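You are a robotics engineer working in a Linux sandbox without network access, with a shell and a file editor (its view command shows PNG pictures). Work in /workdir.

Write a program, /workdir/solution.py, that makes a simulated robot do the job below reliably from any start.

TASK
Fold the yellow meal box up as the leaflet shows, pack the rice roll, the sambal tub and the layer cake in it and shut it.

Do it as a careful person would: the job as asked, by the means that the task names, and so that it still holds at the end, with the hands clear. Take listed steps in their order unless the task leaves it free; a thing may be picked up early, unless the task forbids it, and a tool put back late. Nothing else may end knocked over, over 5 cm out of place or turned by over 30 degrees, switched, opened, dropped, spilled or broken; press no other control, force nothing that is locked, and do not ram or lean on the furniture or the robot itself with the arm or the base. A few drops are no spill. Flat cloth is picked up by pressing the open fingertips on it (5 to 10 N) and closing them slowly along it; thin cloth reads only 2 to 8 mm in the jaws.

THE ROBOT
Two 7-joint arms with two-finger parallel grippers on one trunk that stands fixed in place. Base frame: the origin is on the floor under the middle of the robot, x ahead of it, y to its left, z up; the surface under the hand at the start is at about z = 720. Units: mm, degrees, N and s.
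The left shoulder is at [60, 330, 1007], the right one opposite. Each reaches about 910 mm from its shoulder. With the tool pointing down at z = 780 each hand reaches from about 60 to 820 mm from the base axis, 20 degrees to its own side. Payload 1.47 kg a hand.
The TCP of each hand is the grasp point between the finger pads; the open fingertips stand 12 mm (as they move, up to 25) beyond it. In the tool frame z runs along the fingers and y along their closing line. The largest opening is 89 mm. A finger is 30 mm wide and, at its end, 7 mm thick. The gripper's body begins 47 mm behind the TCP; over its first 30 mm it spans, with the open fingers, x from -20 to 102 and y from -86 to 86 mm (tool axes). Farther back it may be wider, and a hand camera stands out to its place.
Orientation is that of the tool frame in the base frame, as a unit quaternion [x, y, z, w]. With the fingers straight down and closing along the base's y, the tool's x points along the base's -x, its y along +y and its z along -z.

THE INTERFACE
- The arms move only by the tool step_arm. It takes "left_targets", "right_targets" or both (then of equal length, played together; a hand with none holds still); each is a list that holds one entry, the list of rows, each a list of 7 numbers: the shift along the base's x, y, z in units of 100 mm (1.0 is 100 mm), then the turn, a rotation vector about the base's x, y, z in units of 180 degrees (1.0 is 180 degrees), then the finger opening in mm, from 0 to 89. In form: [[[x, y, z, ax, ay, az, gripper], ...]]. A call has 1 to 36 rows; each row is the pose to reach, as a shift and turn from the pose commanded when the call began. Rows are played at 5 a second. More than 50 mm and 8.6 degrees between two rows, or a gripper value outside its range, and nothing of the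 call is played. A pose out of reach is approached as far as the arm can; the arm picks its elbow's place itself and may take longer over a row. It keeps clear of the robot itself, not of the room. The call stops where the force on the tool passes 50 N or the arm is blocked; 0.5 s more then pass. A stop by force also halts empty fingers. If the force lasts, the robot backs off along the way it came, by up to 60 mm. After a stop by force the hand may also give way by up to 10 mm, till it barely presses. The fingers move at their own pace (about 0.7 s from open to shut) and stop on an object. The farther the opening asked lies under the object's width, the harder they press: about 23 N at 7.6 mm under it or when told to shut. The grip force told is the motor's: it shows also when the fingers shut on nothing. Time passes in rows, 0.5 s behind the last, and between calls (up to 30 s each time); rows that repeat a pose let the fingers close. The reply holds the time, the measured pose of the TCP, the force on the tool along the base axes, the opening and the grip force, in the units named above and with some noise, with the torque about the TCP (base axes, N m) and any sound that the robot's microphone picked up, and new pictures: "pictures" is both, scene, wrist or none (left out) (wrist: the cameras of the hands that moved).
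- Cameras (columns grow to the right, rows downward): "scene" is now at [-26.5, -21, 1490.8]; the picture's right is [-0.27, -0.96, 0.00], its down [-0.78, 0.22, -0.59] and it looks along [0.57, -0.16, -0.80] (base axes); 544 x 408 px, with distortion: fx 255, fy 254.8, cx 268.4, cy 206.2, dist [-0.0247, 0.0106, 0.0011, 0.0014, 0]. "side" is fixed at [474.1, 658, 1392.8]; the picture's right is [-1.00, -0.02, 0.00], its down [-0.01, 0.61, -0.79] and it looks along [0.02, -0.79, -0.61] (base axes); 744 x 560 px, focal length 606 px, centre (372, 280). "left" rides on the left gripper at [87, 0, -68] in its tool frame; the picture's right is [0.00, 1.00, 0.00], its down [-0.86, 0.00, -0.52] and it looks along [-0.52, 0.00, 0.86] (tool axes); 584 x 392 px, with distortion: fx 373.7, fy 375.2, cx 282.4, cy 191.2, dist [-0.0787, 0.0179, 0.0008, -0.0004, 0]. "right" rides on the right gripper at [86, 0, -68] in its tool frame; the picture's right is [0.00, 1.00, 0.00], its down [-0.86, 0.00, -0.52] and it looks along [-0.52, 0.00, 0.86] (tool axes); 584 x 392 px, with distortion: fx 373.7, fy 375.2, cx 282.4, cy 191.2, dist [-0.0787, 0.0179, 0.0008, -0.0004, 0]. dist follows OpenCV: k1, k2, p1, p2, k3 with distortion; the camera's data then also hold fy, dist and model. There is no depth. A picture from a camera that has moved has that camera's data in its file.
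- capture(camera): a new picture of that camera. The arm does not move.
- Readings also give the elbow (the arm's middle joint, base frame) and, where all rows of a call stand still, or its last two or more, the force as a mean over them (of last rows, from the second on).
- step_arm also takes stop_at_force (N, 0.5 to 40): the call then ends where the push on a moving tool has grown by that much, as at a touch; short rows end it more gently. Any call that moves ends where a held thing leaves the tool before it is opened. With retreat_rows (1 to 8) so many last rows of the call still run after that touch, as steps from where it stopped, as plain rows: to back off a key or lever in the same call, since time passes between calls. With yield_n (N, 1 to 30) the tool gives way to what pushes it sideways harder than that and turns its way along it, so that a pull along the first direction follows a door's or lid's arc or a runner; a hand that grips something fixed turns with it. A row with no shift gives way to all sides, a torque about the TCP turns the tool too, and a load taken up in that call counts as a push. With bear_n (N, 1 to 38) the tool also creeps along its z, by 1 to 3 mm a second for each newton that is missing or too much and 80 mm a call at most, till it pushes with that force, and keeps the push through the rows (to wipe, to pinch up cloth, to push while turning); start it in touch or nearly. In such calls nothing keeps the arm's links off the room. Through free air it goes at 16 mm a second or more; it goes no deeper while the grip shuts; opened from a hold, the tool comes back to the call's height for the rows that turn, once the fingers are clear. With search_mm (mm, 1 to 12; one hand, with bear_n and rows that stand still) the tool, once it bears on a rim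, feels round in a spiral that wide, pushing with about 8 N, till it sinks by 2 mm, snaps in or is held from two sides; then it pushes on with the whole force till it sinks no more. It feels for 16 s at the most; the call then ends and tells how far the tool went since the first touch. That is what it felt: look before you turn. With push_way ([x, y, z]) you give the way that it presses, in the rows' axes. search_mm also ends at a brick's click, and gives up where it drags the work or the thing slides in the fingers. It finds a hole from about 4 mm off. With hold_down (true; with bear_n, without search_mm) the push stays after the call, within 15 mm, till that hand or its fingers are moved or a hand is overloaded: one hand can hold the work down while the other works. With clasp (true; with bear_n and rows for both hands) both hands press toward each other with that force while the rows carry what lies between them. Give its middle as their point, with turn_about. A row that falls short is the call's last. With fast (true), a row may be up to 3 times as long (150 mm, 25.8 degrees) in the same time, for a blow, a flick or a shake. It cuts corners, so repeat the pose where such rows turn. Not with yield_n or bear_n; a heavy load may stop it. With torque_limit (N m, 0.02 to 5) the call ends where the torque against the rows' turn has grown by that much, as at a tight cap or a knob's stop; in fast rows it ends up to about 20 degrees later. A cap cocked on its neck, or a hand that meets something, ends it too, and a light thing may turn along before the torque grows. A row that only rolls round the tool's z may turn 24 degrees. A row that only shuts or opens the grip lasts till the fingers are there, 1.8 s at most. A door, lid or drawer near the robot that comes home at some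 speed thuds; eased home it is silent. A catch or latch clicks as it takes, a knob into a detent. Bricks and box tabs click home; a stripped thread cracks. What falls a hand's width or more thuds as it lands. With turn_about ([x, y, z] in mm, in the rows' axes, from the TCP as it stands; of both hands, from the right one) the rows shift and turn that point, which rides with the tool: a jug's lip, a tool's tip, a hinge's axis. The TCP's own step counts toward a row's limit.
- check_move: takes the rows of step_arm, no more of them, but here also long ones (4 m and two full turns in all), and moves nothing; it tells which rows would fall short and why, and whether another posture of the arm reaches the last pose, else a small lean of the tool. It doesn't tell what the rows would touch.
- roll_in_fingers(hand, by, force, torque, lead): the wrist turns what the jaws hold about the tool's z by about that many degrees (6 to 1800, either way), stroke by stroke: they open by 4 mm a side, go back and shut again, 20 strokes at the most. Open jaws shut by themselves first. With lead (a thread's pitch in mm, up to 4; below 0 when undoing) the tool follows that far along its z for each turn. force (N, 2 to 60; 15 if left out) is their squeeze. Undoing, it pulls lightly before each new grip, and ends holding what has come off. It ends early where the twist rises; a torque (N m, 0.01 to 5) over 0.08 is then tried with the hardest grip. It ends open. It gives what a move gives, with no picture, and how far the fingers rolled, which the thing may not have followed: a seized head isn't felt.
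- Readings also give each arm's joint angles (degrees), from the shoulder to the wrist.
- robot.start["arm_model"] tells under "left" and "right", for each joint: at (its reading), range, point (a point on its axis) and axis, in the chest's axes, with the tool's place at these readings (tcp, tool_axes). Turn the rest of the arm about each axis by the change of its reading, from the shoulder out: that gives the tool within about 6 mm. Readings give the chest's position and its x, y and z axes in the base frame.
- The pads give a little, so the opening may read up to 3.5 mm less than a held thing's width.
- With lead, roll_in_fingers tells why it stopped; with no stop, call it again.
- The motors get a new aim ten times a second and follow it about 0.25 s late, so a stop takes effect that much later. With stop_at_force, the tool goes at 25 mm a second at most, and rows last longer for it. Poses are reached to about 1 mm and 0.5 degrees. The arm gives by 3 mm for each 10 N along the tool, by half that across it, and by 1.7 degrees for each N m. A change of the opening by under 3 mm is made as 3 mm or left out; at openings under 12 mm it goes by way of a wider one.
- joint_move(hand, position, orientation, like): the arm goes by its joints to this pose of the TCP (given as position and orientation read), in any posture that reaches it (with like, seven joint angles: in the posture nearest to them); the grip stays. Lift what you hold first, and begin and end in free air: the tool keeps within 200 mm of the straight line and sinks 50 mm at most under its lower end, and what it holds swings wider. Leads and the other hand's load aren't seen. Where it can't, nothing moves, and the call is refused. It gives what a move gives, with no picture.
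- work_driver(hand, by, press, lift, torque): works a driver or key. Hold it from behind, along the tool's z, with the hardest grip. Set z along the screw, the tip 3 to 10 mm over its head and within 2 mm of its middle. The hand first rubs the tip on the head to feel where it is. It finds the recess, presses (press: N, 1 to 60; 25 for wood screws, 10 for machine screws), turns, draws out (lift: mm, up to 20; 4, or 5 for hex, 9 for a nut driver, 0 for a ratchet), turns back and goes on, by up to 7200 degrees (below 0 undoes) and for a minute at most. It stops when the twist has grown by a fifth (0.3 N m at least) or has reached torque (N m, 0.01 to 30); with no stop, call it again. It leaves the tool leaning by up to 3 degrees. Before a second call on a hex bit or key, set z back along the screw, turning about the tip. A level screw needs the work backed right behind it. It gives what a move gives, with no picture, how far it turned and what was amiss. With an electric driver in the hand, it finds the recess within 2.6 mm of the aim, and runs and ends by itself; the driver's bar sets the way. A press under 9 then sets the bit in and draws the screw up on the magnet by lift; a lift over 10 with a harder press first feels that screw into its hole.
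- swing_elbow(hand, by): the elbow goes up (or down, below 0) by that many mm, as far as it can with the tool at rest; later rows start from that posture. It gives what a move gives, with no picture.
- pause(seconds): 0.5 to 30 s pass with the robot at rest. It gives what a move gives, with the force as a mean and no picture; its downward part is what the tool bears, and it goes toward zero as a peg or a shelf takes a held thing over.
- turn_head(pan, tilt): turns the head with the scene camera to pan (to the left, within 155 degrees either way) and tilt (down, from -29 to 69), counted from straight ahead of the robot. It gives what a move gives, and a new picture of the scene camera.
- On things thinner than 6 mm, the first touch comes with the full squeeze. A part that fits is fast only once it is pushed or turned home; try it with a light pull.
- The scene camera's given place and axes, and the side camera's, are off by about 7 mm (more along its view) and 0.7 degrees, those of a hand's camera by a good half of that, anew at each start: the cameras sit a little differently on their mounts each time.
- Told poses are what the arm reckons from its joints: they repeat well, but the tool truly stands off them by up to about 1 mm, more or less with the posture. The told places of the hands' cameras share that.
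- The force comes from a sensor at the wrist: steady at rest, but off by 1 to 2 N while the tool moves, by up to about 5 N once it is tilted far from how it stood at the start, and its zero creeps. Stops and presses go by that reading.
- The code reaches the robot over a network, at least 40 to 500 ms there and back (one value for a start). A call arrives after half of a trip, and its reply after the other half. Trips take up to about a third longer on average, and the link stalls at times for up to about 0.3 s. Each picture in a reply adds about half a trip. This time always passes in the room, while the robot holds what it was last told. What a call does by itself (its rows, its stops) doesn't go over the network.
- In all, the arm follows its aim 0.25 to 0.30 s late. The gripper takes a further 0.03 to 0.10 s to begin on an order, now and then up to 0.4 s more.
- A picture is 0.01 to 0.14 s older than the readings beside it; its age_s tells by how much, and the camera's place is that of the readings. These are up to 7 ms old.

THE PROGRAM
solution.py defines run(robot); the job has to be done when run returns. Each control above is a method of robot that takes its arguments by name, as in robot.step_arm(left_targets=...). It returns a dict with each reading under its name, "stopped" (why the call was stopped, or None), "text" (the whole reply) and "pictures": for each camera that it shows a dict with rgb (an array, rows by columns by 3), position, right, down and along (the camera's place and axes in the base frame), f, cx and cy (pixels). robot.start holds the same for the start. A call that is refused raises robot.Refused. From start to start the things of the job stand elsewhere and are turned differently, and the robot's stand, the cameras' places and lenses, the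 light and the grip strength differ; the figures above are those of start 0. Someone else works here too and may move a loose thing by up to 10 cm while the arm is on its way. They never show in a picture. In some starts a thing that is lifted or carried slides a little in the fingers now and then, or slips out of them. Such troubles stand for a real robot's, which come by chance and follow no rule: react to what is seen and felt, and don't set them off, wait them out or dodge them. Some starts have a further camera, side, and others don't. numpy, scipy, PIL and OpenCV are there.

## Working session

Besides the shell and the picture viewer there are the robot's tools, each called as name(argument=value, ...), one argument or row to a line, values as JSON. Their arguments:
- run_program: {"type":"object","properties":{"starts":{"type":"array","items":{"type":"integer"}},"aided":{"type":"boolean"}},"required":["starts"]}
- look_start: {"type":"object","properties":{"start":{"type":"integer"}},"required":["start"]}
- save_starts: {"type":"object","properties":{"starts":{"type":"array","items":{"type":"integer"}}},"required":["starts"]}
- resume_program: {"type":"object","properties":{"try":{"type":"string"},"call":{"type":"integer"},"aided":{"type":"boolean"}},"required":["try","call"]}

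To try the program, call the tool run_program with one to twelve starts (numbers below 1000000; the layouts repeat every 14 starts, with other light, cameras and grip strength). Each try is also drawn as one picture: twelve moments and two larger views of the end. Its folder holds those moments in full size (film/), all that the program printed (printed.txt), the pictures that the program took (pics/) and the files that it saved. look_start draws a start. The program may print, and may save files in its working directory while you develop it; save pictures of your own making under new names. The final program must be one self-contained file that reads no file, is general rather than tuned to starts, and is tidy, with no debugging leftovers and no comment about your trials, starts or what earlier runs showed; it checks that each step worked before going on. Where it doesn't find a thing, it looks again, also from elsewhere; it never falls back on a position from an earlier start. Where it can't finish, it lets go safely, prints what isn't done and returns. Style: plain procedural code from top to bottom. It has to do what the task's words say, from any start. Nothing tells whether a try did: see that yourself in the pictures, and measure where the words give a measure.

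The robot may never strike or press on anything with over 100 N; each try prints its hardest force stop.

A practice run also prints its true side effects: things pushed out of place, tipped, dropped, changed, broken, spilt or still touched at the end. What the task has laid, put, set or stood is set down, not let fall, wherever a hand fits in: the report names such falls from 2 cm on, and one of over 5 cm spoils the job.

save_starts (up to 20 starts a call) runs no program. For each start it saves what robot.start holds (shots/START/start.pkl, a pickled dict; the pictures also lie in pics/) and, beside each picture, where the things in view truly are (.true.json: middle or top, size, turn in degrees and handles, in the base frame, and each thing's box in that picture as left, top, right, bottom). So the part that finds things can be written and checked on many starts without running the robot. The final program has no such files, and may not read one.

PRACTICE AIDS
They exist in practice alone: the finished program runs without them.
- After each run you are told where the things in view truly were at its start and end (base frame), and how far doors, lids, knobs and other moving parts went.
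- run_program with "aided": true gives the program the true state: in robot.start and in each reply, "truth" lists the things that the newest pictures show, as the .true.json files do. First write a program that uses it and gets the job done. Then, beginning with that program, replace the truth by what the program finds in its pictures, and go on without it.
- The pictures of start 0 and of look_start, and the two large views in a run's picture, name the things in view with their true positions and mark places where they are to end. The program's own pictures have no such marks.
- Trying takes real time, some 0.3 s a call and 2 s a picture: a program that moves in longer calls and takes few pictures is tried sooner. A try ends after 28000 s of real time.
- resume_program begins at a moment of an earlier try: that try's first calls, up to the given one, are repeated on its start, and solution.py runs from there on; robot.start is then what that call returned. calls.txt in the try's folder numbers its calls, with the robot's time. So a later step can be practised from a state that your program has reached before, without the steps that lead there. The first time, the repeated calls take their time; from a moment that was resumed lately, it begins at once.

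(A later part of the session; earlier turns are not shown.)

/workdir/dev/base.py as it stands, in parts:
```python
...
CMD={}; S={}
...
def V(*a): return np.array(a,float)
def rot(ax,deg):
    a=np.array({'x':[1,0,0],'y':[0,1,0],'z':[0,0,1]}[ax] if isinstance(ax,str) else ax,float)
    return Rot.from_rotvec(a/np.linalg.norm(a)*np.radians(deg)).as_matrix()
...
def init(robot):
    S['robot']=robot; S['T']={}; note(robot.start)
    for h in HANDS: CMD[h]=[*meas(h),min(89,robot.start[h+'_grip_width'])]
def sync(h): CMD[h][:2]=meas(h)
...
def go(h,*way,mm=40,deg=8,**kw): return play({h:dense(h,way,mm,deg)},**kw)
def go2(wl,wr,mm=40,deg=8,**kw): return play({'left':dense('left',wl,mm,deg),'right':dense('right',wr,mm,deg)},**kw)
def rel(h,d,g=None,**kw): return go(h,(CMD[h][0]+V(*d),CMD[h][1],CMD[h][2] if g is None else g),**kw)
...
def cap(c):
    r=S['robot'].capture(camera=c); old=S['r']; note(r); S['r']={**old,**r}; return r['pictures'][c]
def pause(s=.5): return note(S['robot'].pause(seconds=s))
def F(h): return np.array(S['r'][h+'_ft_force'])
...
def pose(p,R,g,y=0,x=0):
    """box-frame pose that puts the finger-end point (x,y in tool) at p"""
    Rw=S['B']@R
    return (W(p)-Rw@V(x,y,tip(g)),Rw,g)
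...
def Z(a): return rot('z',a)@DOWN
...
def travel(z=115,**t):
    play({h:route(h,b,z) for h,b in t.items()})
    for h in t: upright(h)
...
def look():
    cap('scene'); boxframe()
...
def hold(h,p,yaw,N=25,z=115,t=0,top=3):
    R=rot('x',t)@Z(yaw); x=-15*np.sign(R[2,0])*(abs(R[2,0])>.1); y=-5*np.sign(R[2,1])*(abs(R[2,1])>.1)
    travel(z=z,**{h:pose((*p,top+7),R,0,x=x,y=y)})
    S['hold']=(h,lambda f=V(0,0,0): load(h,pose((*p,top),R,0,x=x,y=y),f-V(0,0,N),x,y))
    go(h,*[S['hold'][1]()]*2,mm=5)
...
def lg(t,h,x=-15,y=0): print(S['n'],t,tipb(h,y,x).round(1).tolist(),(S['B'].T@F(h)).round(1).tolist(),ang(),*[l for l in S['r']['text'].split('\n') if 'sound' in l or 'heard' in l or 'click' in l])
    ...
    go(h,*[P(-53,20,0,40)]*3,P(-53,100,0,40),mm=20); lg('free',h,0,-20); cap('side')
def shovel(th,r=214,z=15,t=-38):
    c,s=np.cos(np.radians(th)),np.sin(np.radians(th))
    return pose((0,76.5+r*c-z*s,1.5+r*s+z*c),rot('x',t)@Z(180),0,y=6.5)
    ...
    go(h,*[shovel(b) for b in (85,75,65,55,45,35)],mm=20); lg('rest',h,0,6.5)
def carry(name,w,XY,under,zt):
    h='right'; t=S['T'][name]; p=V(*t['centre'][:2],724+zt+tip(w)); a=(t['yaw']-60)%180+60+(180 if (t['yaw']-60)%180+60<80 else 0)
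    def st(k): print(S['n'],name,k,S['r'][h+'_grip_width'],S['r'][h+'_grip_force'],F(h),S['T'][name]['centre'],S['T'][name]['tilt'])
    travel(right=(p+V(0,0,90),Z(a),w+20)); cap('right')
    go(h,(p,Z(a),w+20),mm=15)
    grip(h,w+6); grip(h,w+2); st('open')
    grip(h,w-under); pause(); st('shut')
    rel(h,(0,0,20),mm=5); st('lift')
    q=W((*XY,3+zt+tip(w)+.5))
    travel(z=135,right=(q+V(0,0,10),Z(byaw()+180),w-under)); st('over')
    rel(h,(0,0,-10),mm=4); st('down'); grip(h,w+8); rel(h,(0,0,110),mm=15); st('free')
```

```bash
cd /workdir; head -14 $(ls -d runs/* | tail -1)/printed.txt | sed 's/Ls=.*I=[0-9]*//'; C=500,-60,780 W=330 python3 dev/m.py last 3 1 -5:
```

```text
9 0 [-0.3, 291.5, 16.6] [0.4, 1.1, 0.2]  Lid=1 Lw=94 Rw=96 Fl=52 box=[-1, -3, 1],-15,0
10 15 [0.0, 280.1, 72.3] [1.2, 1.4, 0.4]  B=9 Lid=8 Lw=94 Rw=96 Fl=54 box=[-1, -3, 1],-15,0
11 30 [-0.2, 255.2, 121.8] [0.8, 1.5, 0.5]  B=16 Lid=13 Lw=94 Rw=96 Fl=60 box=[-1, -3, 1],-15,0
12 50 [0.3, 203.3, 175.8] [1.1, 1.4, 1.1]  B=34 Lid=14 Lw=94 Rw=96 Fl=65 box=[-1, -3, 1],-15,0
13 70 [-0.0, 136.3, 207.9] [1.2, 1.9, 1.7]  B=53 Lid=14 Lw=94 Rw=96 Fl=70 box=[-1, -3, 1],-15,0
14 85 [0.0, 80.8, 216.1] [-0.1, 0.8, 2.3]  B=68 Lid=14 Lw=94 Rw=96 Fl=76 box=[-1, -3, 1],-15,0
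15 92 [-0.1, 54.8, 215.2] [1.1, 0.8, 2.6]  B=75 Lid=13 Lw=94 Rw=96 Fl=79 box=[-1, -3, 1],-15,0
16 97 [0.2, 36.9, 212.7] [-0.4, 2.8, 4.2]  B=80 Lid=13 Lw=94 Rw=96 Fl=81 box=[-1, -3, 1],-15,0
17 set [0.3, 37.0, 212.8] [0.3, 2.8, 3.5]  B=80 Lid=13 Lw=94 Rw=96 Fl=81 box=[-1, -3, 1],-15,0
18 rest [-0.0, 244.1, 136.8] [0.6, 0.8, 0.9]  B=31 Lw=94 Rw=96 Fl=62 box=[-1, -3, 1],-15,0
27 layer cake open 38.0 0.1 [ 0.1 -0.4  0.2] [603.0, -440.0, 738.0] 0
29 layer cake shut 34.8 0.9 [ 0.1 -0.7  0.4] [603.0, -440.0, 738.0] 0
30 layer cake lift 34.8 1.0 [-0.1 -0.4 -0.7] [603.0, -440.0, 758.0] 0
31 layer cake over 34.8 1.3 [ 0.2 -0.4 -0.9] [521.0, -112.0, 747.0] 0
runs/041_start3 5
```

View /workdir/pics/m.png

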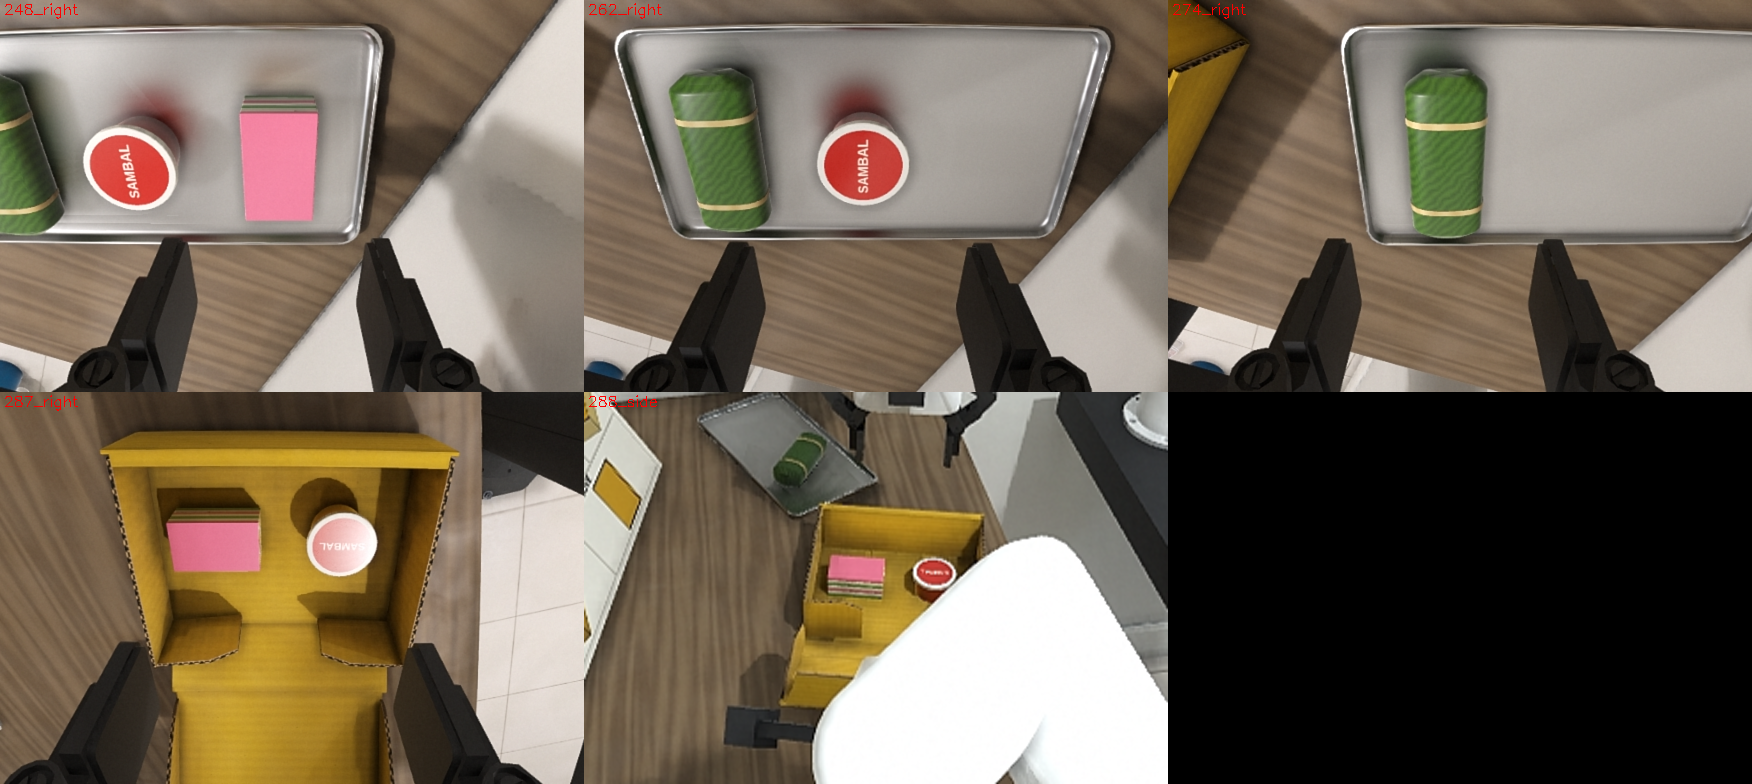

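```bash
cd /workdir
python3 - <<'E'
s=open('dev/base.py').read()
s=s[:s.index("def shovel(")]+'''def shovel(th,t=-38):
    r=np.interp(th,[45,65],[214,175]); z=np.interp(th,[45,65],[15,0])
    c,s=np.cos(np.radians(th)),np.sin(np.radians(th))
    return pose((0,76.5+r*c-z*s,1.5+r*s+z*c),rot('x',t)@Z(180),0,y=6.5)
def backwall(h):
    travel(**{h:pose((0,335,12),rot('x',-38)@Z(180),0,y=6.5)})
    go(h,pose((0,300,12),rot('x',-38)@Z(180),0,y=6.5),mm=12)
    for a in (0,15,30,45,60,75,90,102): go(h,*[shovel(b) for b in (a-10,a-5,a) if b>=0],mm=15); lg(a,h,0,6.5)
    pause(4); lg('set',h,0,6.5)
    go(h,*[shovel(b) for b in (85,75,65,55,45,35,25)],mm=20); lg('rest',h,0,6.5)
'''+s[s.index("def carry("):]+'''
def shut():
    h='left'
    def A(al,s,t,g):
        c,n=np.cos(np.radians(al)),np.sin(np.radians(al))
        return pose((0,76.5-s*n+1.5*c,59.6+s*c+1.5*n),rot('x',-t)@Z(180),g,y=g/2+6.5)
    def Bp(t): return pose((0,78,50),rot('x',-t)@Z(180),89,y=-44.5)
    def Rp(Y,z,t): return pose((0,Y,z),rot('x',t)@Z(90),0,x=-15)
    travel(right=Rp(-84,30,30)); go('right',Rp(-78.5,30,30))
    go(h,*[shovel(b) for b in np.arange(30,100,7)],mm=20); lg('up',h,0,6.5)
    for al,s,g in ((20,110,30),(30,100,60),(40,92,89),(48,88,89),(56,85,89)):
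        go(h,A(al,s,38,g),mm=8); lg(al,h,0,g/2+6.5)
    go(h,Bp(31),mm=5); lg('B',h,0,-44.5); cap('side')
    go('right',Rp(-110,40,15),Rp(-108,64,0))
    for Y in (-95,-85,-75,-68,-63.5): go('right',Rp(Y,64,0),mm=5); lg(Y,'right')
    for t,Y in ((27,-64),(23,-65),(19,-67)): go2([Bp(t)],[Rp(Y,64,0)],deg=2); lg(t,'right')
    cap('side')
    go('right',Rp(-90,66,0),Rp(-100,100,0)); lg('out',h,0,-44.5)
    for t in (15,11,7,5): go(h,Bp(t),deg=2); lg(t,h,0,-44.5)
    pause(4); lg('set',h,0,-44.5)
    rel(h,(0,3,15),mm=5); rel(h,(0,80,100)); lg('free',h,0,-44.5); pause(10); lg('free',h,0,-44.5)
    travel(right=pose((0,-50,170),Z(90),80)); cap('right'); cap('side')
'''
open('dev/base.py','w').write(s)
E
cat > dev/e9.py <<'E'
def run(robot):
    init(robot); CMD['right'][2]=0; CMD['left'][2]=0; look()
    rel('right',(0,0,110)); sync('right')
    hold('right',(0,-10),90,20,z=150)
    backwall('left')
    travel(right=pose((0,-60,150),Z(90),0)); look()
    carry('layer cake',36,(43,-8),5,6)
    carry('sambal tub',47,(-42,-10),4,12)
    carry('rice roll',39,(0,41),5,4)
    look(); shut()
E
cat dev/base.py dev/e9.py > solution.py
```

```text
(no output)
```

resume_program(
  try="040_start3",
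  call=177,
  aided=true,
)

```text
start 3: the program crashed; ended at 581 s after 65 calls; force stops 1, the hardest at 60 N; side effects: none; picture: runs/042_start3/film.png
truly, at the start (base frame, mm): yellow meal box middle [544.0, -16.0, 721.0], turned 5.0 degrees; rice roll middle [539.0, -304.0, 738.0], turned 25.0 degrees; yellow meal box inside top [544.0, -14.0, 723.0], turned 5.0 degrees; sambal tub middle [571.0, -372.0, 738.0], turned 25.0 degrees; layer cake middle [603.0, -440.0, 738.0], turned 25.0 degrees; yellow meal box left side middle [424.0, -26.0, 721.0], turned to -0.0 degrees (shut 90.0, open 0.0); yellow meal box back wall middle [535.0, 89.0, 721.0], turned to -0.0 degrees (shut 90.0, open 0.0); yellow meal box front wall middle [553.0, -122.0, 721.0], turned to -0.0 degrees (shut 90.0, open 0.0); yellow meal box left back ear middle [416.0, 76.0, 721.0], turned to 0.0 degrees (shut 90.0, open 0.0); yellow meal box left front ear middle [433.0, -129.0, 721.0], turned to -0.0 degrees (shut 90.0, open 0.0); yellow meal box wall top middle [556.0, -154.0, 721.0], turned to -0.0 degrees (shut 90.0, open 0.0); yellow meal box right side middle [665.0, -6.0, 721.0], turned to -0.0 degrees (shut 90.0, open 0.0); yellow meal box inner wall middle [559.0, -186.0, 721.0], turned to -0.0 degrees (shut 90.0, open 0.0); yellow meal box right back ear middle [656.0, 96.0, 721.0], turned to 0.0 degrees (shut 90.0, open 0.0); yellow meal box right front ear middle [673.0, -108.0, 721.0], turned to -0.0 degrees (shut 90.0, open 0.0); yellow meal box lid middle [527.0, 189.0, 721.0], turned to 0.0 degrees (shut 90.0, open 0.0)
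truly, at the end (base frame, mm): yellow meal box middle [481.0, -93.0, 721.0], turned -15.0 degrees; rice roll middle [493.0, -55.0, 737.0], turned -15.0 degrees; yellow meal box inside top [481.0, -92.0, 723.0], turned -15.0 degrees; sambal tub middle [438.0, -93.0, 737.0], turned -15.0 degrees; layer cake middle [521.0, -113.0, 737.0], turned -14.0 degrees; yellow meal box front wall middle [461.0, -167.0, 751.0], turned to 89.5 degrees (shut 90.0, open 0.0); yellow meal box wall top middle [462.0, -164.0, 780.0], turned to 89.6 degrees (shut 90.0, open 0.0); yellow meal box inner wall middle [463.0, -160.0, 751.0], turned to 89.7 degrees (shut 90.0, open 0.0); yellow meal box right back ear middle [559.0, -41.0, 750.0], turned to 95.0 degrees (shut 90.0, open 0.0); yellow meal box left back ear middle [440.0, -8.0, 750.0], turned to 92.7 degrees (shut 90.0, open 0.0); yellow meal box left side middle [393.0, -69.0, 751.0], turned to 90.5 degrees (shut 90.0, open 0.0); yellow meal box right side middle [569.0, -117.0, 751.0], turned to 91.2 degrees (shut 90.0, open 0.0); yellow meal box lid flap middle [535.0, 110.0, 857.0], turned to 73.9 degrees (shut 90.0, open 0.0); yellow meal box lid middle [527.0, 80.0, 781.0], turned to 47.1 degrees (shut 90.0, open 0.0); yellow meal box right lid wing middle [605.0, 44.0, 798.0], turned to 96.5 degrees (shut 90.0, open 0.0); yellow meal box left lid wing middle [441.0, 88.0, 798.0], turned to 93.8 degrees (shut 90.0, open 0.0)
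truly, parts that move: yellow meal box left side turns from 90 (shut) to 0 (open) degrees: -0 at the start, -0 to 90.5 on the way, 90.5 at the end; yellow meal box back wall turns from 90 (shut) to 0 (open) degrees: -0 at the start, -0 to 28.4 on the way, 5.4 at the end; yellow meal box front wall turns from 90 (shut) to 0 (open) degrees: -0 at the start, -0 to 89.5 on the way, 89.5 at the end; yellow meal box left back ear turns from 90 (shut) to 0 (open) degrees: 0 at the start, 0 to 92.7 on the way, 92.7 at the end; yellow meal box left front ear turns from 90 (shut) to 0 (open) degrees: -0 at the start, -0 to -0 on the way, -0 at the end; yellow meal box wall top turns from 90 (shut) to 0 (open) degrees: -0 at the start, -0 to 89.6 on the way, 89.6 at the end; yellow meal box right side turns from 90 (shut) to 0 (open) degrees: -0 at the start, -0 to 91.2 on the way, 91.2 at the end; yellow meal box inner wall turns from 90 (shut) to 0 (open) degrees: -0 at the start, -0 to 89.7 on the way, 89.7 at the end
 737.0] 0
33 layer cake free 43.6 0.1 [ 0.1 -0.4  0. ] [521.0, -113.0, 737.0] 0
39 sambal tub open 48.4 0.0 [ 0.1 -0.4  0. ] [571.0, -372.0, 738.0] 0
41 sambal tub shut 46.0 5.3 [ 0.  -0.3  0.4] [571.0, -372.0, 738.0] 0
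42 sambal tub lift 46.0 4.4 [-0.2 -0.6 -0.3] [571.0, -371.0, 758.0] 0
43 sambal tub over 46.0 5.2 [ 0.2 -0.1 -0.6] [438.0, -93.0, 747.0] 1
44 sambal tub down 46.0 4.9 [ 0.1 -0.4 -0.3] [438.0, -93.0, 737.0] 0
46 sambal tub free 55.2 0.0 [ 0.2 -0.4  0. ] [438.0, -93.0, 737.0] 0
51 rice roll open 41.2 0.0 [ 0.2 -0.4  0.1] [539.0, -305.0, 738.0] 1
53 rice roll shut 35.6 2.5 [ 0.1 -0.3  0.5] [539.0, -305.0, 738.0] 1
54 rice roll lift 35.6 2.8 [-0.1 -0.6 -1. ] [540.0, -305.0, 758.0] 1
55 rice roll over 35.6 2.5 [ 0.4 -0.6 -0.5] [492.0, -55.0, 747.0] 1
56 rice roll down 35.6 3.1 [-0.4 -0.6  0.8] [493.0, -55.0, 737.0] 1
58 rice roll free 46.4 0.0 [ 0.2 -0.3 -0.1] [493.0, -55.0, 737.0] 1
62 up [0.3, 67.6, 176.4] [-0.1, 0.7, 1.4] Ls=90 Rs=91 Rfe=90 Lbe=92 Rbe=95 F=90 T=90 I=90 B=5 Lid=83 Lw=94 Rw=96 Fl=64 box=[0, 0, 1],-15,0
63 20 [1.1, 41.7, 164.8] [1.0, 1.1, 4.9] Ls=90 Rs=91 Rfe=90 Lbe=92 Rbe=95 F=90 T=90 I=90 B=5 Lid=96 Lw=94 Rw=96 Fl=99 box=[0, 0, 1],-15,0
64 30 [1.4, 25.0, 157.7] [-7.2, -1.6, 24.1] Ls=90 Rs=91 Rfe=90 Lbe=93 Rbe=95 F=90 T=90 I=90 B=5 Lid=95 Lw=94 Rw=96 Fl=130 box=[0, 0, 2],-15,0
Traceback (most recent call last):
  File "solution.py", line 267, in run
    look(); shut()
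            ~~~~^^
  File "solution.py", line 247, in shut
    go(h,A(al,s,38,g),mm=8); lg(al,h,0,g/2+6.5)
    ~~^^^^^^^^^^^^^^^^^^^^^
  File "solution.py", line 57, in go
    def go(h,*way,mm=40,deg=8,**kw): return play({h:dense(h,way,mm,deg)},**kw)
                                            ~~~~^^^^^^^^^^^^^^^^^^^^^^^^^^^^^^
  File "solution.py", line 53, in play
    if short or (r['stopped'] and 'stop_at_force' not in kw): raise RuntimeError(('!!',r['stopped'],[l for l in r['text'].split('\n') if 'reach' in l]))
                                                              ^^^^^^^^^^^^^^^^^^^^^^^^^^^^^^^^^^^^^^^^^^^^^^^^^^^^^^^^^^^^^^^^^^^^^^^^^^^^^^^^^^^^^^^^^^
RuntimeError: ('!!', 'stopped in row 4 (left hand): the force on the tool passed its limit at 60 N (the readings are from after the stop); the commanded pose is now the measured one', [])
```

```bash
cd /workdir; cat $(ls -d runs/* | tail -1)/printed.txt | sed 's/Ls=.*I=[0-9]*//' | head -42; C=480,-90,790 W=300 python3 dev/m.py last 2 1.2 -4:
```

```text
9 0 [0.0, 292.1, 16.9] [0.3, 0.9, 0.1]  Lid=1 Lw=94 Rw=96 Fl=52 box=[-1, -3, 1],-15,0
10 15 [0.0, 280.4, 71.1] [1.0, 1.0, 0.4]  B=9 Lid=8 Lw=94 Rw=96 Fl=53 box=[-1, -3, 1],-15,0
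11 30 [0.1, 255.3, 121.6] [0.8, 1.3, -0.1]  B=16 Lid=13 Lw=94 Rw=96 Fl=60 box=[-1, -3, 1],-15,0
12 45 [0.1, 218.6, 163.5] [-0.5, 1.5, 0.8]  B=28 Lid=14 Lw=94 Rw=96 Fl=65 box=[-1, -3, 1],-15,0
13 60 [0.5, 166.8, 163.8] [0.4, 2.6, 2.9]  B=22 Lid=37 Lw=94 Rw=96 Fl=98 box=[-1, -3, 1],-15,0
14 75 [0.5, 122.5, 171.3] [-0.3, 1.0, 2.6]  B=15 Lid=62 Lw=94 Rw=96 Fl=89 box=[-1, -3, 1],-15,0
15 90 [-0.1, 77.1, 176.9] [-0.5, 0.7, 1.9]  B=19 Lid=75 Lw=94 Rw=96 Fl=75 box=[-1, -3, 1],-15,0
16 102 [0.1, 40.8, 172.6] [-0.4, 0.5, 1.9]  B=20 Lid=84 Lw=94 Rw=96 Fl=70 box=[-1, -3, 1],-15,0
17 set [0.3, 41.1, 172.5] [-0.0, 0.5, 1.8]  B=20 Lid=84 Lw=94 Rw=96 Fl=70 box=[-1, -3, 1],-15,0
18 rest [0.4, 264.9, 105.4] [0.3, 0.4, 0.5]  B=5 Lid=43 Lw=94 Rw=96 Fl=54 box=[-1, -3, 1],-15,0
26 layer cake open 38.0 0.1 [ 0.  -0.4  0.2] [603.0, -440.0, 738.0] 0
28 layer cake shut 32.8 3.5 [ 0.2 -0.6  0.8] [603.0, -440.0, 738.0] 0
29 layer cake lift 32.8 2.8 [-0.2 -0.5 -0.9] [603.0, -440.0, 758.0] 0
30 layer cake over 32.8 3.0 [-0.5 -0.3 -0.6] [521.0, -113.0, 747.0] 0
31 layer cake down 32.8 3.0 [ 0.1 -0.1 -0.1] [521.0, -113.0, 737.0] 0
33 layer cake free 43.6 0.1 [ 0.1 -0.4  0. ] [521.0, -113.0, 737.0] 0
39 sambal tub open 48.4 0.0 [ 0.1 -0.4  0. ] [571.0, -372.0, 738.0] 0
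41 sambal tub shut 46.0 5.3 [ 0.  -0.3  0.4] [571.0, -372.0, 738.0] 0
42 sambal tub lift 46.0 4.4 [-0.2 -0.6 -0.3] [571.0, -371.0, 758.0] 0
43 sambal tub over 46.0 5.2 [ 0.2 -0.1 -0.6] [438.0, -93.0, 747.0] 1
44 sambal tub down 46.0 4.9 [ 0.1 -0.4 -0.3] [438.0, -93.0, 737.0] 0
46 sambal tub free 55.2 0.0 [ 0.2 -0.4  0. ] [438.0, -93.0, 737.0] 0
51 rice roll open 41.2 0.0 [ 0.2 -0.4  0.1] [539.0, -305.0, 738.0] 1
53 rice roll shut 35.6 2.5 [ 0.1 -0.3  0.5] [539.0, -305.0, 738.0] 1
54 rice roll lift 35.6 2.8 [-0.1 -0.6 -1. ] [540.0, -305.0, 758.0] 1
55 rice roll over 35.6 2.5 [ 0.4 -0.6 -0.5] [492.0, -55.0, 747.0] 1
56 rice roll down 35.6 3.1 [-0.4 -0.6  0.8] [493.0, -55.0, 737.0] 1
58 rice roll free 46.4 0.0 [ 0.2 -0.3 -0.1] [493.0, -55.0, 737.0] 1
62 up [0.3, 67.6, 176.4] [-0.1, 0.7, 1.4]  B=5 Lid=83 Lw=94 Rw=96 Fl=64 box=[0, 0, 1],-15,0
63 20 [1.1, 41.7, 164.8] [1.0, 1.1, 4.9]  B=5 Lid=96 Lw=94 Rw=96 Fl=99 box=[0, 0, 1],-15,0
64 30 [1.4, 25.0, 157.7] [-7.2, -1.6, 24.1]  B=5 Lid=95 Lw=94 Rw=96 Fl=130 box=[0, 0, 2],-15,0
Traceback (most recent call last):
  File "solution.py", line 267, in run
    look(); shut()
            ~~~~^^
  File "solution.py", line 247, in shut
    go(h,A(al,s,38,g),mm=8); lg(al,h,0,g/2+6.5)
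    ~~^^^^^^^^^^^^^^^^^^^^^
runs/042_start3 4
```

View /workdir/pics/m.png

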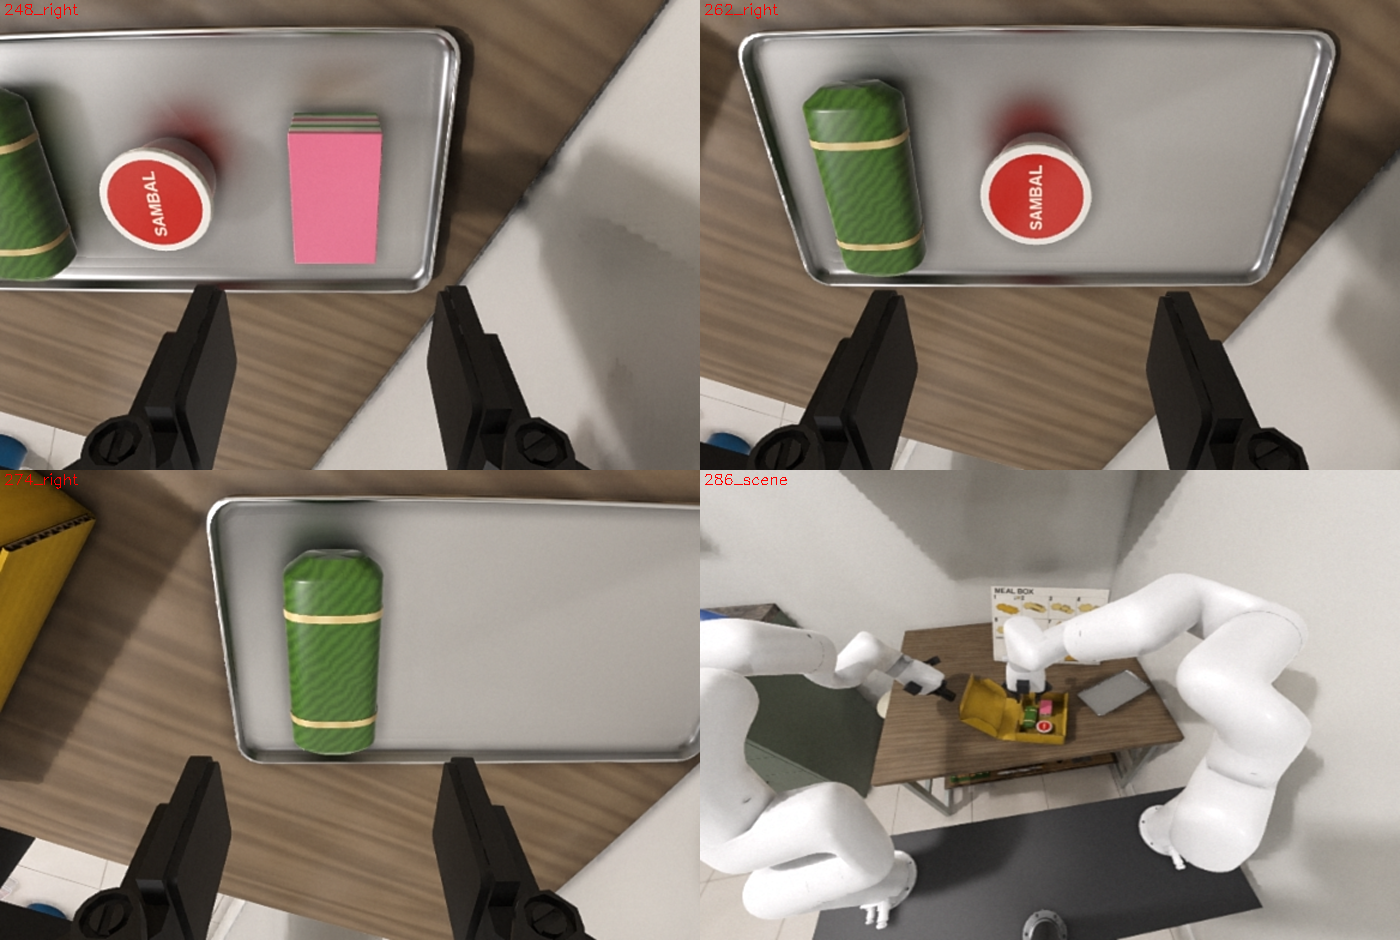

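```bash
cd /workdir
python3 - <<'E'
s=open('dev/base.py').read()
a=s.index("def shovel("); b=s.index("def carry(")
s=s[:a]+'''def shovel(th,yaw=270,t=25):
    c,s=np.cos(np.radians(th)),np.sin(np.radians(th)); e=V(0,np.cos(np.radians(65)),np.sin(np.radians(65)))
    p=V(0,76.5+201*c+1.5*s,1.5+201*s-1.5*c)-18*e if th<63 else V(0,76.5+183*c+1.5*s,1.5+183*s-1.5*c)
    if p[2]<16: p=p+e*(16-p[2])/e[2]
    k=(270-yaw)/90
    return pose(p,rot('x',-t)@Z(yaw),0,x=-15*(1-k),y=6.5*k)
def backwall(h):
    R=rot('x',-25)@Z(270)
    travel(**{h:pose((0,325,16),R,0,x=-15)})
    go(h,pose((0,298,16),R,0,x=-15),pose((0,290,16),R,0,x=-15),mm=6); lg('in',h)
    for a in (5,15,30,45,60,75,90,102): go(h,*[shovel(b) for b in (a-10,a-5,a) if b>0],mm=15); lg(a,h)
    pause(4); lg('set',h)
    go(h,*[shovel(b) for b in (85,75,65,55,45,35,25)],mm=20); lg('rest',h)
'''+s[b:]
s=s.replace("""    go(h,*[shovel(b) for b in np.arange(30,100,7)],mm=20); lg('up',h,0,6.5)
""","""    go(h,*[shovel(b) for b in np.arange(30,95,7)],mm=20); lg('up',h)
    go(h,*[shovel(96+6*k,270-90*k,25+13*k) for k in np.linspace(0,1,7)]); lg('turned',h,0,6.5)
""").replace("go(h,A(al,s,38,g),mm=8);","go(h,A(al,s,38,g),mm=8); assert np.linalg.norm(F(h))<12;")
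open('dev/base.py','w').write(s)
E
sed -i "s/hold('right',(0,-10),90/hold('right',(0,-25),90/" dev/e9.py; cat dev/base.py dev/e9.py > solution.py
```

```text
(no output)
```

resume_program(
  try="040_start3",
  call=177,
  aided=true,
)

```text
start 3: the program ran to its end; ended at 626 s after 91 calls; force stops 0; side effects: none; picture: runs/043_start3/film.png
truly, at the start (base frame, mm): yellow meal box middle [544.0, -16.0, 721.0], turned 5.0 degrees; rice roll middle [539.0, -304.0, 738.0], turned 25.0 degrees; yellow meal box inside top [544.0, -14.0, 723.0], turned 5.0 degrees; sambal tub middle [571.0, -372.0, 738.0], turned 25.0 degrees; layer cake middle [603.0, -440.0, 738.0], turned 25.0 degrees; yellow meal box left side middle [424.0, -26.0, 721.0], turned to -0.0 degrees (shut 90.0, open 0.0); yellow meal box back wall middle [535.0, 89.0, 721.0], turned to -0.0 degrees (shut 90.0, open 0.0); yellow meal box front wall middle [553.0, -122.0, 721.0], turned to -0.0 degrees (shut 90.0, open 0.0); yellow meal box left back ear middle [416.0, 76.0, 721.0], turned to 0.0 degrees (shut 90.0, open 0.0); yellow meal box left front ear middle [433.0, -129.0, 721.0], turned to -0.0 degrees (shut 90.0, open 0.0); yellow meal box wall top middle [556.0, -154.0, 721.0], turned to -0.0 degrees (shut 90.0, open 0.0); yellow meal box right side middle [665.0, -6.0, 721.0], turned to -0.0 degrees (shut 90.0, open 0.0); yellow meal box inner wall middle [559.0, -186.0, 721.0], turned to -0.0 degrees (shut 90.0, open 0.0); yellow meal box right back ear middle [656.0, 96.0, 721.0], turned to 0.0 degrees (shut 90.0, open 0.0); yellow meal box right front ear middle [673.0, -108.0, 721.0], turned to -0.0 degrees (shut 90.0, open 0.0); yellow meal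 box lid middle [527.0, 189.0, 721.0], turned to 0.0 degrees (shut 90.0, open 0.0)
truly, at the end (base frame, mm): yellow meal box middle [482.0, -88.0, 721.0], turned -15.0 degrees; rice roll middle [493.0, -53.0, 737.0], turned -15.0 degrees; yellow meal box inside top [483.0, -87.0, 723.0], turned -15.0 degrees; sambal tub middle [438.0, -91.0, 737.0], turned -15.0 degrees; layer cake middle [521.0, -112.0, 737.0], turned -14.0 degrees; yellow meal box wall top middle [463.0, -159.0, 780.0], turned to 89.6 degrees (shut 90.0, open 0.0); yellow meal box inner wall middle [464.0, -155.0, 751.0], turned to 89.7 degrees (shut 90.0, open 0.0); yellow meal box front wall middle [462.0, -162.0, 751.0], turned to 89.5 degrees (shut 90.0, open 0.0); yellow meal box left back ear middle [441.0, -3.0, 750.0], turned to 92.5 degrees (shut 90.0, open 0.0); yellow meal box left lid wing middle [451.0, 124.0, 769.0], turned to 93.8 degrees (shut 90.0, open 0.0); yellow meal box lid middle [535.0, 106.0, 747.0], turned to 21.2 degrees (shut 90.0, open 0.0); yellow meal box right back ear middle [560.0, -36.0, 750.0], turned to 95.0 degrees (shut 90.0, open 0.0); yellow meal box back wall middle [510.0, 14.0, 721.0], turned to -0.0 degrees (shut 90.0, open 0.0); yellow meal box right side middle [570.0, -112.0, 751.0], turned to 91.2 degrees (shut 90.0, open 0.0); yellow meal box left side middle [394.0, -64.0, 751.0], turned to 90.5 degrees (shut 90.0, open 0.0); yellow meal box right lid wing middle [615.0, 79.0, 769.0], turned to 96.5 degrees (shut 90.0, open 0.0)
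truly, parts that move: yellow meal box left side turns from 90 (shut) to 0 (open) degrees: -0 at the start, -0 to 90.5 on the way, 90.5 at the end; yellow meal box back wall turns from 90 (shut) to 0 (open) degrees: -0 at the start, -1.3 to 10.1 on the way, -0 at the end; yellow meal box front wall turns from 90 (shut) to 0 (open) degrees: -0 at the start, -0 to 89.5 on the way, 89.5 at the end; yellow meal box left back ear turns from 90 (shut) to 0 (open) degrees: 0 at the start, 0 to 92.5 on the way, 92.5 at the end; yellow meal box left front ear turns from 90 (shut) to 0 (open) degrees: -0 at the start, -0 to -0 on the way, -0 at the end; yellow meal box wall top turns from 90 (shut) to 0 (open) degrees: -0 at the start, -0 to 89.6 on the way, 89.6 at the end; yellow meal box right side turns from 90 (shut) to 0 (open) degrees: -0 at the start, -0 to 91.2 on the way, 91.2 at the end; yellow meal box inner wall turns from 90 (shut) to 0 (open) degrees: -0 at the start, -0 to 89.7 on the way, 89.7 at the end
be=95 F=90 T=90 I=90 Lid=21 Lw=94 Rw=96 Fl=47 box=[0, 1, 1],-15,0
67 56 [0.4, 7.6, 108.8] [0.5, 0.4, 0.8] Ls=90 Rs=91 Rfe=90 Lbe=92 Rbe=95 F=90 T=90 I=90 Lid=21 Lw=94 Rw=96 Fl=47 box=[0, 1, 1],-15,0
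68 B [0.6, 79.4, 50.4] [0.9, 0.8, 0.2] Ls=90 Rs=91 Rfe=90 Lbe=92 Rbe=95 F=90 T=90 I=90 Lid=21 Lw=94 Rw=96 Fl=47 box=[0, 1, 1],-15,0
71 -95 [1.1, -93.4, 64.3] [0.1, -0.4, 0.2] Ls=90 Rs=91 Rfe=90 Lbe=92 Rbe=95 F=90 T=90 I=90 Lid=21 Lw=94 Rw=96 Fl=47 box=[0, 1, 1],-15,0
72 -85 [0.2, -84.0, 63.9] [0.2, -0.4, 0.1] Ls=90 Rs=91 Rfe=90 Lbe=92 Rbe=95 F=90 T=90 I=90 Lid=21 Lw=94 Rw=96 Fl=47 box=[0, 1, 1],-15,0
73 -75 [1.0, -73.9, 64.5] [0.2, -0.4, 0.2] Ls=90 Rs=91 Rfe=90 Lbe=92 Rbe=95 F=90 T=90 I=90 Lid=21 Lw=94 Rw=96 Fl=47 box=[0, 1, 1],-15,0
74 -68 [-0.1, -66.8, 64.0] [0.2, -0.5, 0.1] Ls=90 Rs=91 Rfe=90 Lbe=92 Rbe=95 F=90 T=90 I=90 Lid=21 Lw=94 Rw=96 Fl=47 box=[0, 1, 1],-15,0
75 -63.5 [0.5, -62.6, 64.2] [0.1, -0.2, 0.2] Ls=90 Rs=91 Rfe=90 Lbe=92 Rbe=95 F=90 T=90 I=90 Lid=21 Lw=94 Rw=96 Fl=47 box=[0, 1, 1],-15,0
76 27 [0.6, -62.9, 64.1] [0.0, -0.4, 0.2] Ls=90 Rs=91 Rfe=90 Lbe=92 Rbe=95 F=90 T=90 I=90 Lid=21 Lw=94 Rw=96 Fl=47 box=[0, 1, 1],-15,0
77 23 [0.6, -63.9, 64.1] [0.1, -0.2, 0.3] Ls=90 Rs=91 Rfe=90 Lbe=92 Rbe=95 F=90 T=90 I=90 Lid=21 Lw=94 Rw=96 Fl=47 box=[0, 1, 1],-15,0
78 19 [0.7, -66.1, 64.1] [0.2, -0.3, 0.2] Ls=90 Rs=91 Rfe=90 Lbe=92 Rbe=95 F=90 T=90 I=90 Lid=21 Lw=94 Rw=96 Fl=47 box=[0, 1, 1],-15,0
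80 out [0.4, 79.1, 50.1] [0.6, 0.6, 0.8] Ls=90 Rs=91 Rfe=90 Lbe=92 Rbe=95 F=90 T=90 I=90 Lid=21 Lw=94 Rw=96 Fl=47 box=[0, 1, 1],-15,0
81 15 [0.5, 79.2, 50.9] [0.6, 0.4, 0.3] Ls=90 Rs=91 Rfe=90 Lbe=92 Rbe=95 F=90 T=90 I=90 Lid=21 Lw=94 Rw=96 Fl=47 box=[0, 1, 1],-15,0
82 11 [-0.4, 79.1, 50.1] [0.5, 0.1, 0.3] Ls=90 Rs=91 Rfe=90 Lbe=92 Rbe=95 F=90 T=90 I=90 Lid=21 Lw=94 Rw=96 Fl=47 box=[0, 1, 1],-15,0
83 7 [-0.3, 78.7, 50.8] [0.5, -0.1, 0.9] Ls=90 Rs=91 Rfe=90 Lbe=92 Rbe=95 F=90 T=90 I=90 Lid=21 Lw=94 Rw=96 Fl=47 box=[0, 1, 1],-15,0
84 5 [-0.3, 78.7, 50.5] [0.6, 0.5, 0.2] Ls=90 Rs=91 Rfe=90 Lbe=92 Rbe=95 F=90 T=90 I=90 Lid=21 Lw=94 Rw=96 Fl=47 box=[0, 1, 1],-15,0
85 set [-0.1, 78.9, 50.7] [0.6, 0.4, 0.2] Ls=90 Rs=91 Rfe=90 Lbe=92 Rbe=95 F=90 T=90 I=90 Lid=21 Lw=94 Rw=96 Fl=47 box=[0, 1, 1],-15,0
87 free [-22.8, 159.4, 165.4] [0.8, 0.5, 0.3] Ls=90 Rs=91 Rfe=90 Lbe=92 Rbe=95 F=90 T=90 I=90 Lid=21 Lw=94 Rw=96 Fl=47 box=[0, 1, 1],-15,0
88 free [-22.0, 159.1, 165.7] [0.8, 0.3, 0.3] Ls=90 Rs=91 Rfe=90 Lbe=92 Rbe=95 F=90 T=90 I=90 Lid=21 Lw=94 Rw=96 Fl=47 box=[0, 1, 1],-15,0
```

```bash
cd /workdir; cat $(ls -d runs/* | tail -1)/printed.txt | sed 's/Ls=.*I=[0-9]*//' | grep -v "cake\|tub\|rice" | head -24; C=480,-90,790 W=300 python3 dev/m.py last 2 1.2 -4:
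```

```text
8 in [0.1, 290.8, 16.5] [0.7, 0.5, 0.4]  Lw=94 Rw=96 Fl=56 box=[-1, -3, 1],-15,0
9 5 [0.6, 280.0, 17.0] [0.4, 4.3, 0.4]  Lid=2 Lw=94 Rw=96 Fl=69 box=[-1, -3, 1],-15,0
10 15 [1.0, 270.2, 37.0] [0.3, 7.6, 1.5]  B=1 Lid=7 Lw=94 Rw=96 Fl=96 box=[-1, -3, 1],-15,0
11 30 [1.0, 248.9, 86.4] [-0.2, 6.2, 2.9]  B=6 Lid=22 Lw=94 Rw=96 Fl=102 box=[-1, -3, 1],-15,0
12 45 [1.1, 213.7, 128.3] [1.4, 3.0, 2.2]  B=5 Lid=45 Lw=94 Rw=96 Fl=81 box=[-1, -3, 1],-15,0
13 60 [0.1, 172.7, 158.9] [0.7, 1.6, 1.1]  B=10 Lid=57 Lw=94 Rw=96 Fl=66 box=[-1, -3, 1],-15,0
14 75 [0.3, 125.8, 177.9] [1.1, 1.1, 0.8]  B=9 Lid=68 Lw=94 Rw=96 Fl=67 box=[-1, -3, 1],-15,0
15 90 [-0.0, 78.9, 184.1] [0.9, 0.9, 1.3]  B=9 Lid=76 Lw=94 Rw=96 Fl=70 box=[-1, -3, 1],-15,0
16 102 [-0.3, 40.2, 180.3] [0.6, 0.4, 0.6]  Lid=31 Lw=94 Rw=96 Fl=56 box=[-1, -3, 1],-15,0
17 set [-0.1, 40.8, 180.5] [0.6, 0.3, 0.5]  Lid=31 Lw=94 Rw=96 Fl=56 box=[-1, -3, 1],-15,0
18 rest [0.2, 252.5, 68.6] [0.7, 0.2, 0.6]  Lid=14 Lw=94 Rw=96 Fl=47 box=[-1, -3, 1],-15,0
61 up [0.4, 69.8, 183.9] [0.4, 0.1, 0.7]  Lid=16 Lw=94 Rw=96 Fl=47 box=[0, 1, 1],-15,0
62 turned [-0.1, 40.3, 180.1] [0.4, 0.4, 0.6]  Lid=16 Lw=94 Rw=96 Fl=47 box=[0, 1, 1],-15,0
63 20 [0.3, 40.8, 164.1] [0.7, -0.0, 0.7]  Lid=21 Lw=94 Rw=96 Fl=47 box=[0, 1, 1],-15,0
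64 30 [0.1, 28.6, 147.1] [0.5, -0.1, 1.0]  Lid=21 Lw=94 Rw=96 Fl=47 box=[0, 1, 1],-15,0
65 40 [0.4, 19.5, 131.8] [0.8, 0.2, 1.0]  Lid=21 Lw=94 Rw=96 Fl=47 box=[0, 1, 1],-15,0
66 48 [0.5, 12.7, 120.0] [0.5, -0.1, 0.9]  Lid=21 Lw=94 Rw=96 Fl=47 box=[0, 1, 1],-15,0
67 56 [0.4, 7.6, 108.8] [0.5, 0.4, 0.8]  Lid=21 Lw=94 Rw=96 Fl=47 box=[0, 1, 1],-15,0
68 B [0.6, 79.4, 50.4] [0.9, 0.8, 0.2]  Lid=21 Lw=94 Rw=96 Fl=47 box=[0, 1, 1],-15,0
71 -95 [1.1, -93.4, 64.3] [0.1, -0.4, 0.2]  Lid=21 Lw=94 Rw=96 Fl=47 box=[0, 1, 1],-15,0
72 -85 [0.2, -84.0, 63.9] [0.2, -0.4, 0.1]  Lid=21 Lw=94 Rw=96 Fl=47 box=[0, 1, 1],-15,0
73 -75 [1.0, -73.9, 64.5] [0.2, -0.4, 0.2]  Lid=21 Lw=94 Rw=96 Fl=47 box=[0, 1, 1],-15,0
74 -68 [-0.1, -66.8, 64.0] [0.2, -0.5, 0.1]  Lid=21 Lw=94 Rw=96 Fl=47 box=[0, 1, 1],-15,0
75 -63.5 [0.5, -62.6, 64.2] [0.1, -0.2, 0.2]  Lid=21 Lw=94 Rw=96 Fl=47 box=[0, 1, 1],-15,0
runs/043_start3 4
```

View /workdir/pics/m.png

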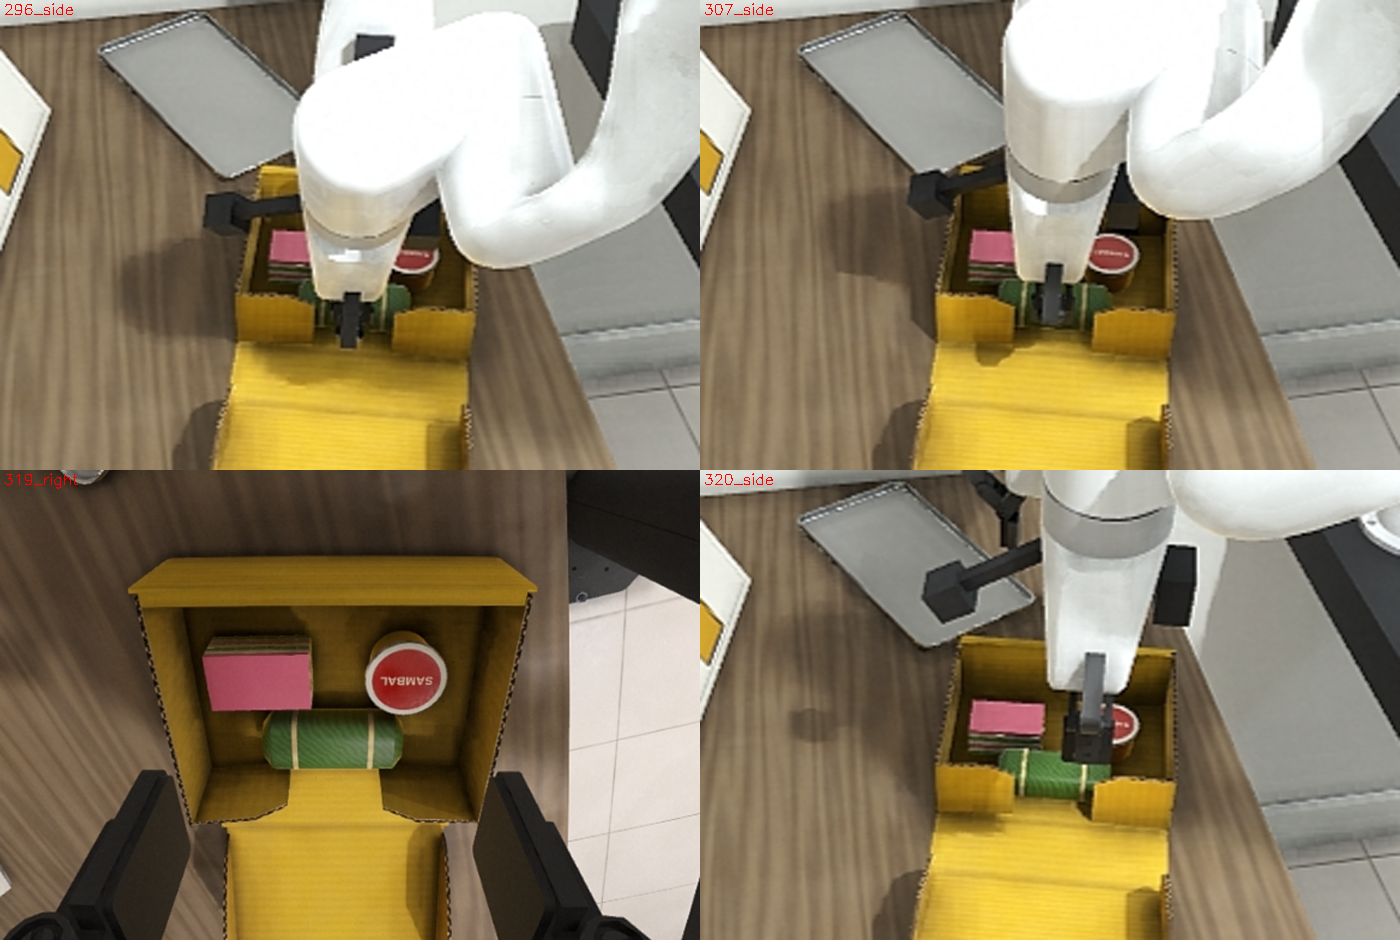

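```bash
cd /workdir
python3 - <<'E'
s=open('dev/base.py').read()
a=s.index("def shovel("); b=s.index("def carry(")
s=s[:a]+'''def shovel(th,r,z,t):
    c,s=np.cos(np.radians(th)),np.sin(np.radians(th))
    return pose((0,76.5+r*c-z*s,1.5+r*s+z*c),rot('x',-t)@Z(180),0,y=6.5)
def backwall(h):
    travel(**{h:shovel(0,250,11,38)})
    go(h,shovel(0,222,11,38),shovel(0,211,11,38),mm=12)
    for a in (15,30,50,70,85,95,102): go(h,*[shovel(b,211,11,38) for b in (a-12,a-6,a)],mm=15); lg(a,h,0,6.5)
    pause(4); lg('set',h,0,6.5)
    go(h,*[shovel(b,211,11,38) for b in (85,75,65,55,45,35,25)],shovel(12,230,0,45),mm=20); lg('rest',h,0,6.5)
'''+s[b:]
a=s.index("    go(h,*[shovel(b) for b in np.arange(30"); b=s.index("    for al,s,g in")
s=s[:a]+'''    go(h,shovel(14,230,0,55),shovel(16,180,0,55))
    for a in (30,50,70,90,100): go(h,*[shovel(b,180,0,np.interp(b,[40,80],[55,38])) for b in (a-13,a-6,a)],mm=15); lg(a,h,0,6.5)
'''+s[b:]
open('dev/base.py','w').write(s)
E
cat dev/base.py dev/e9.py > solution.py
```

```text
(no output)
```

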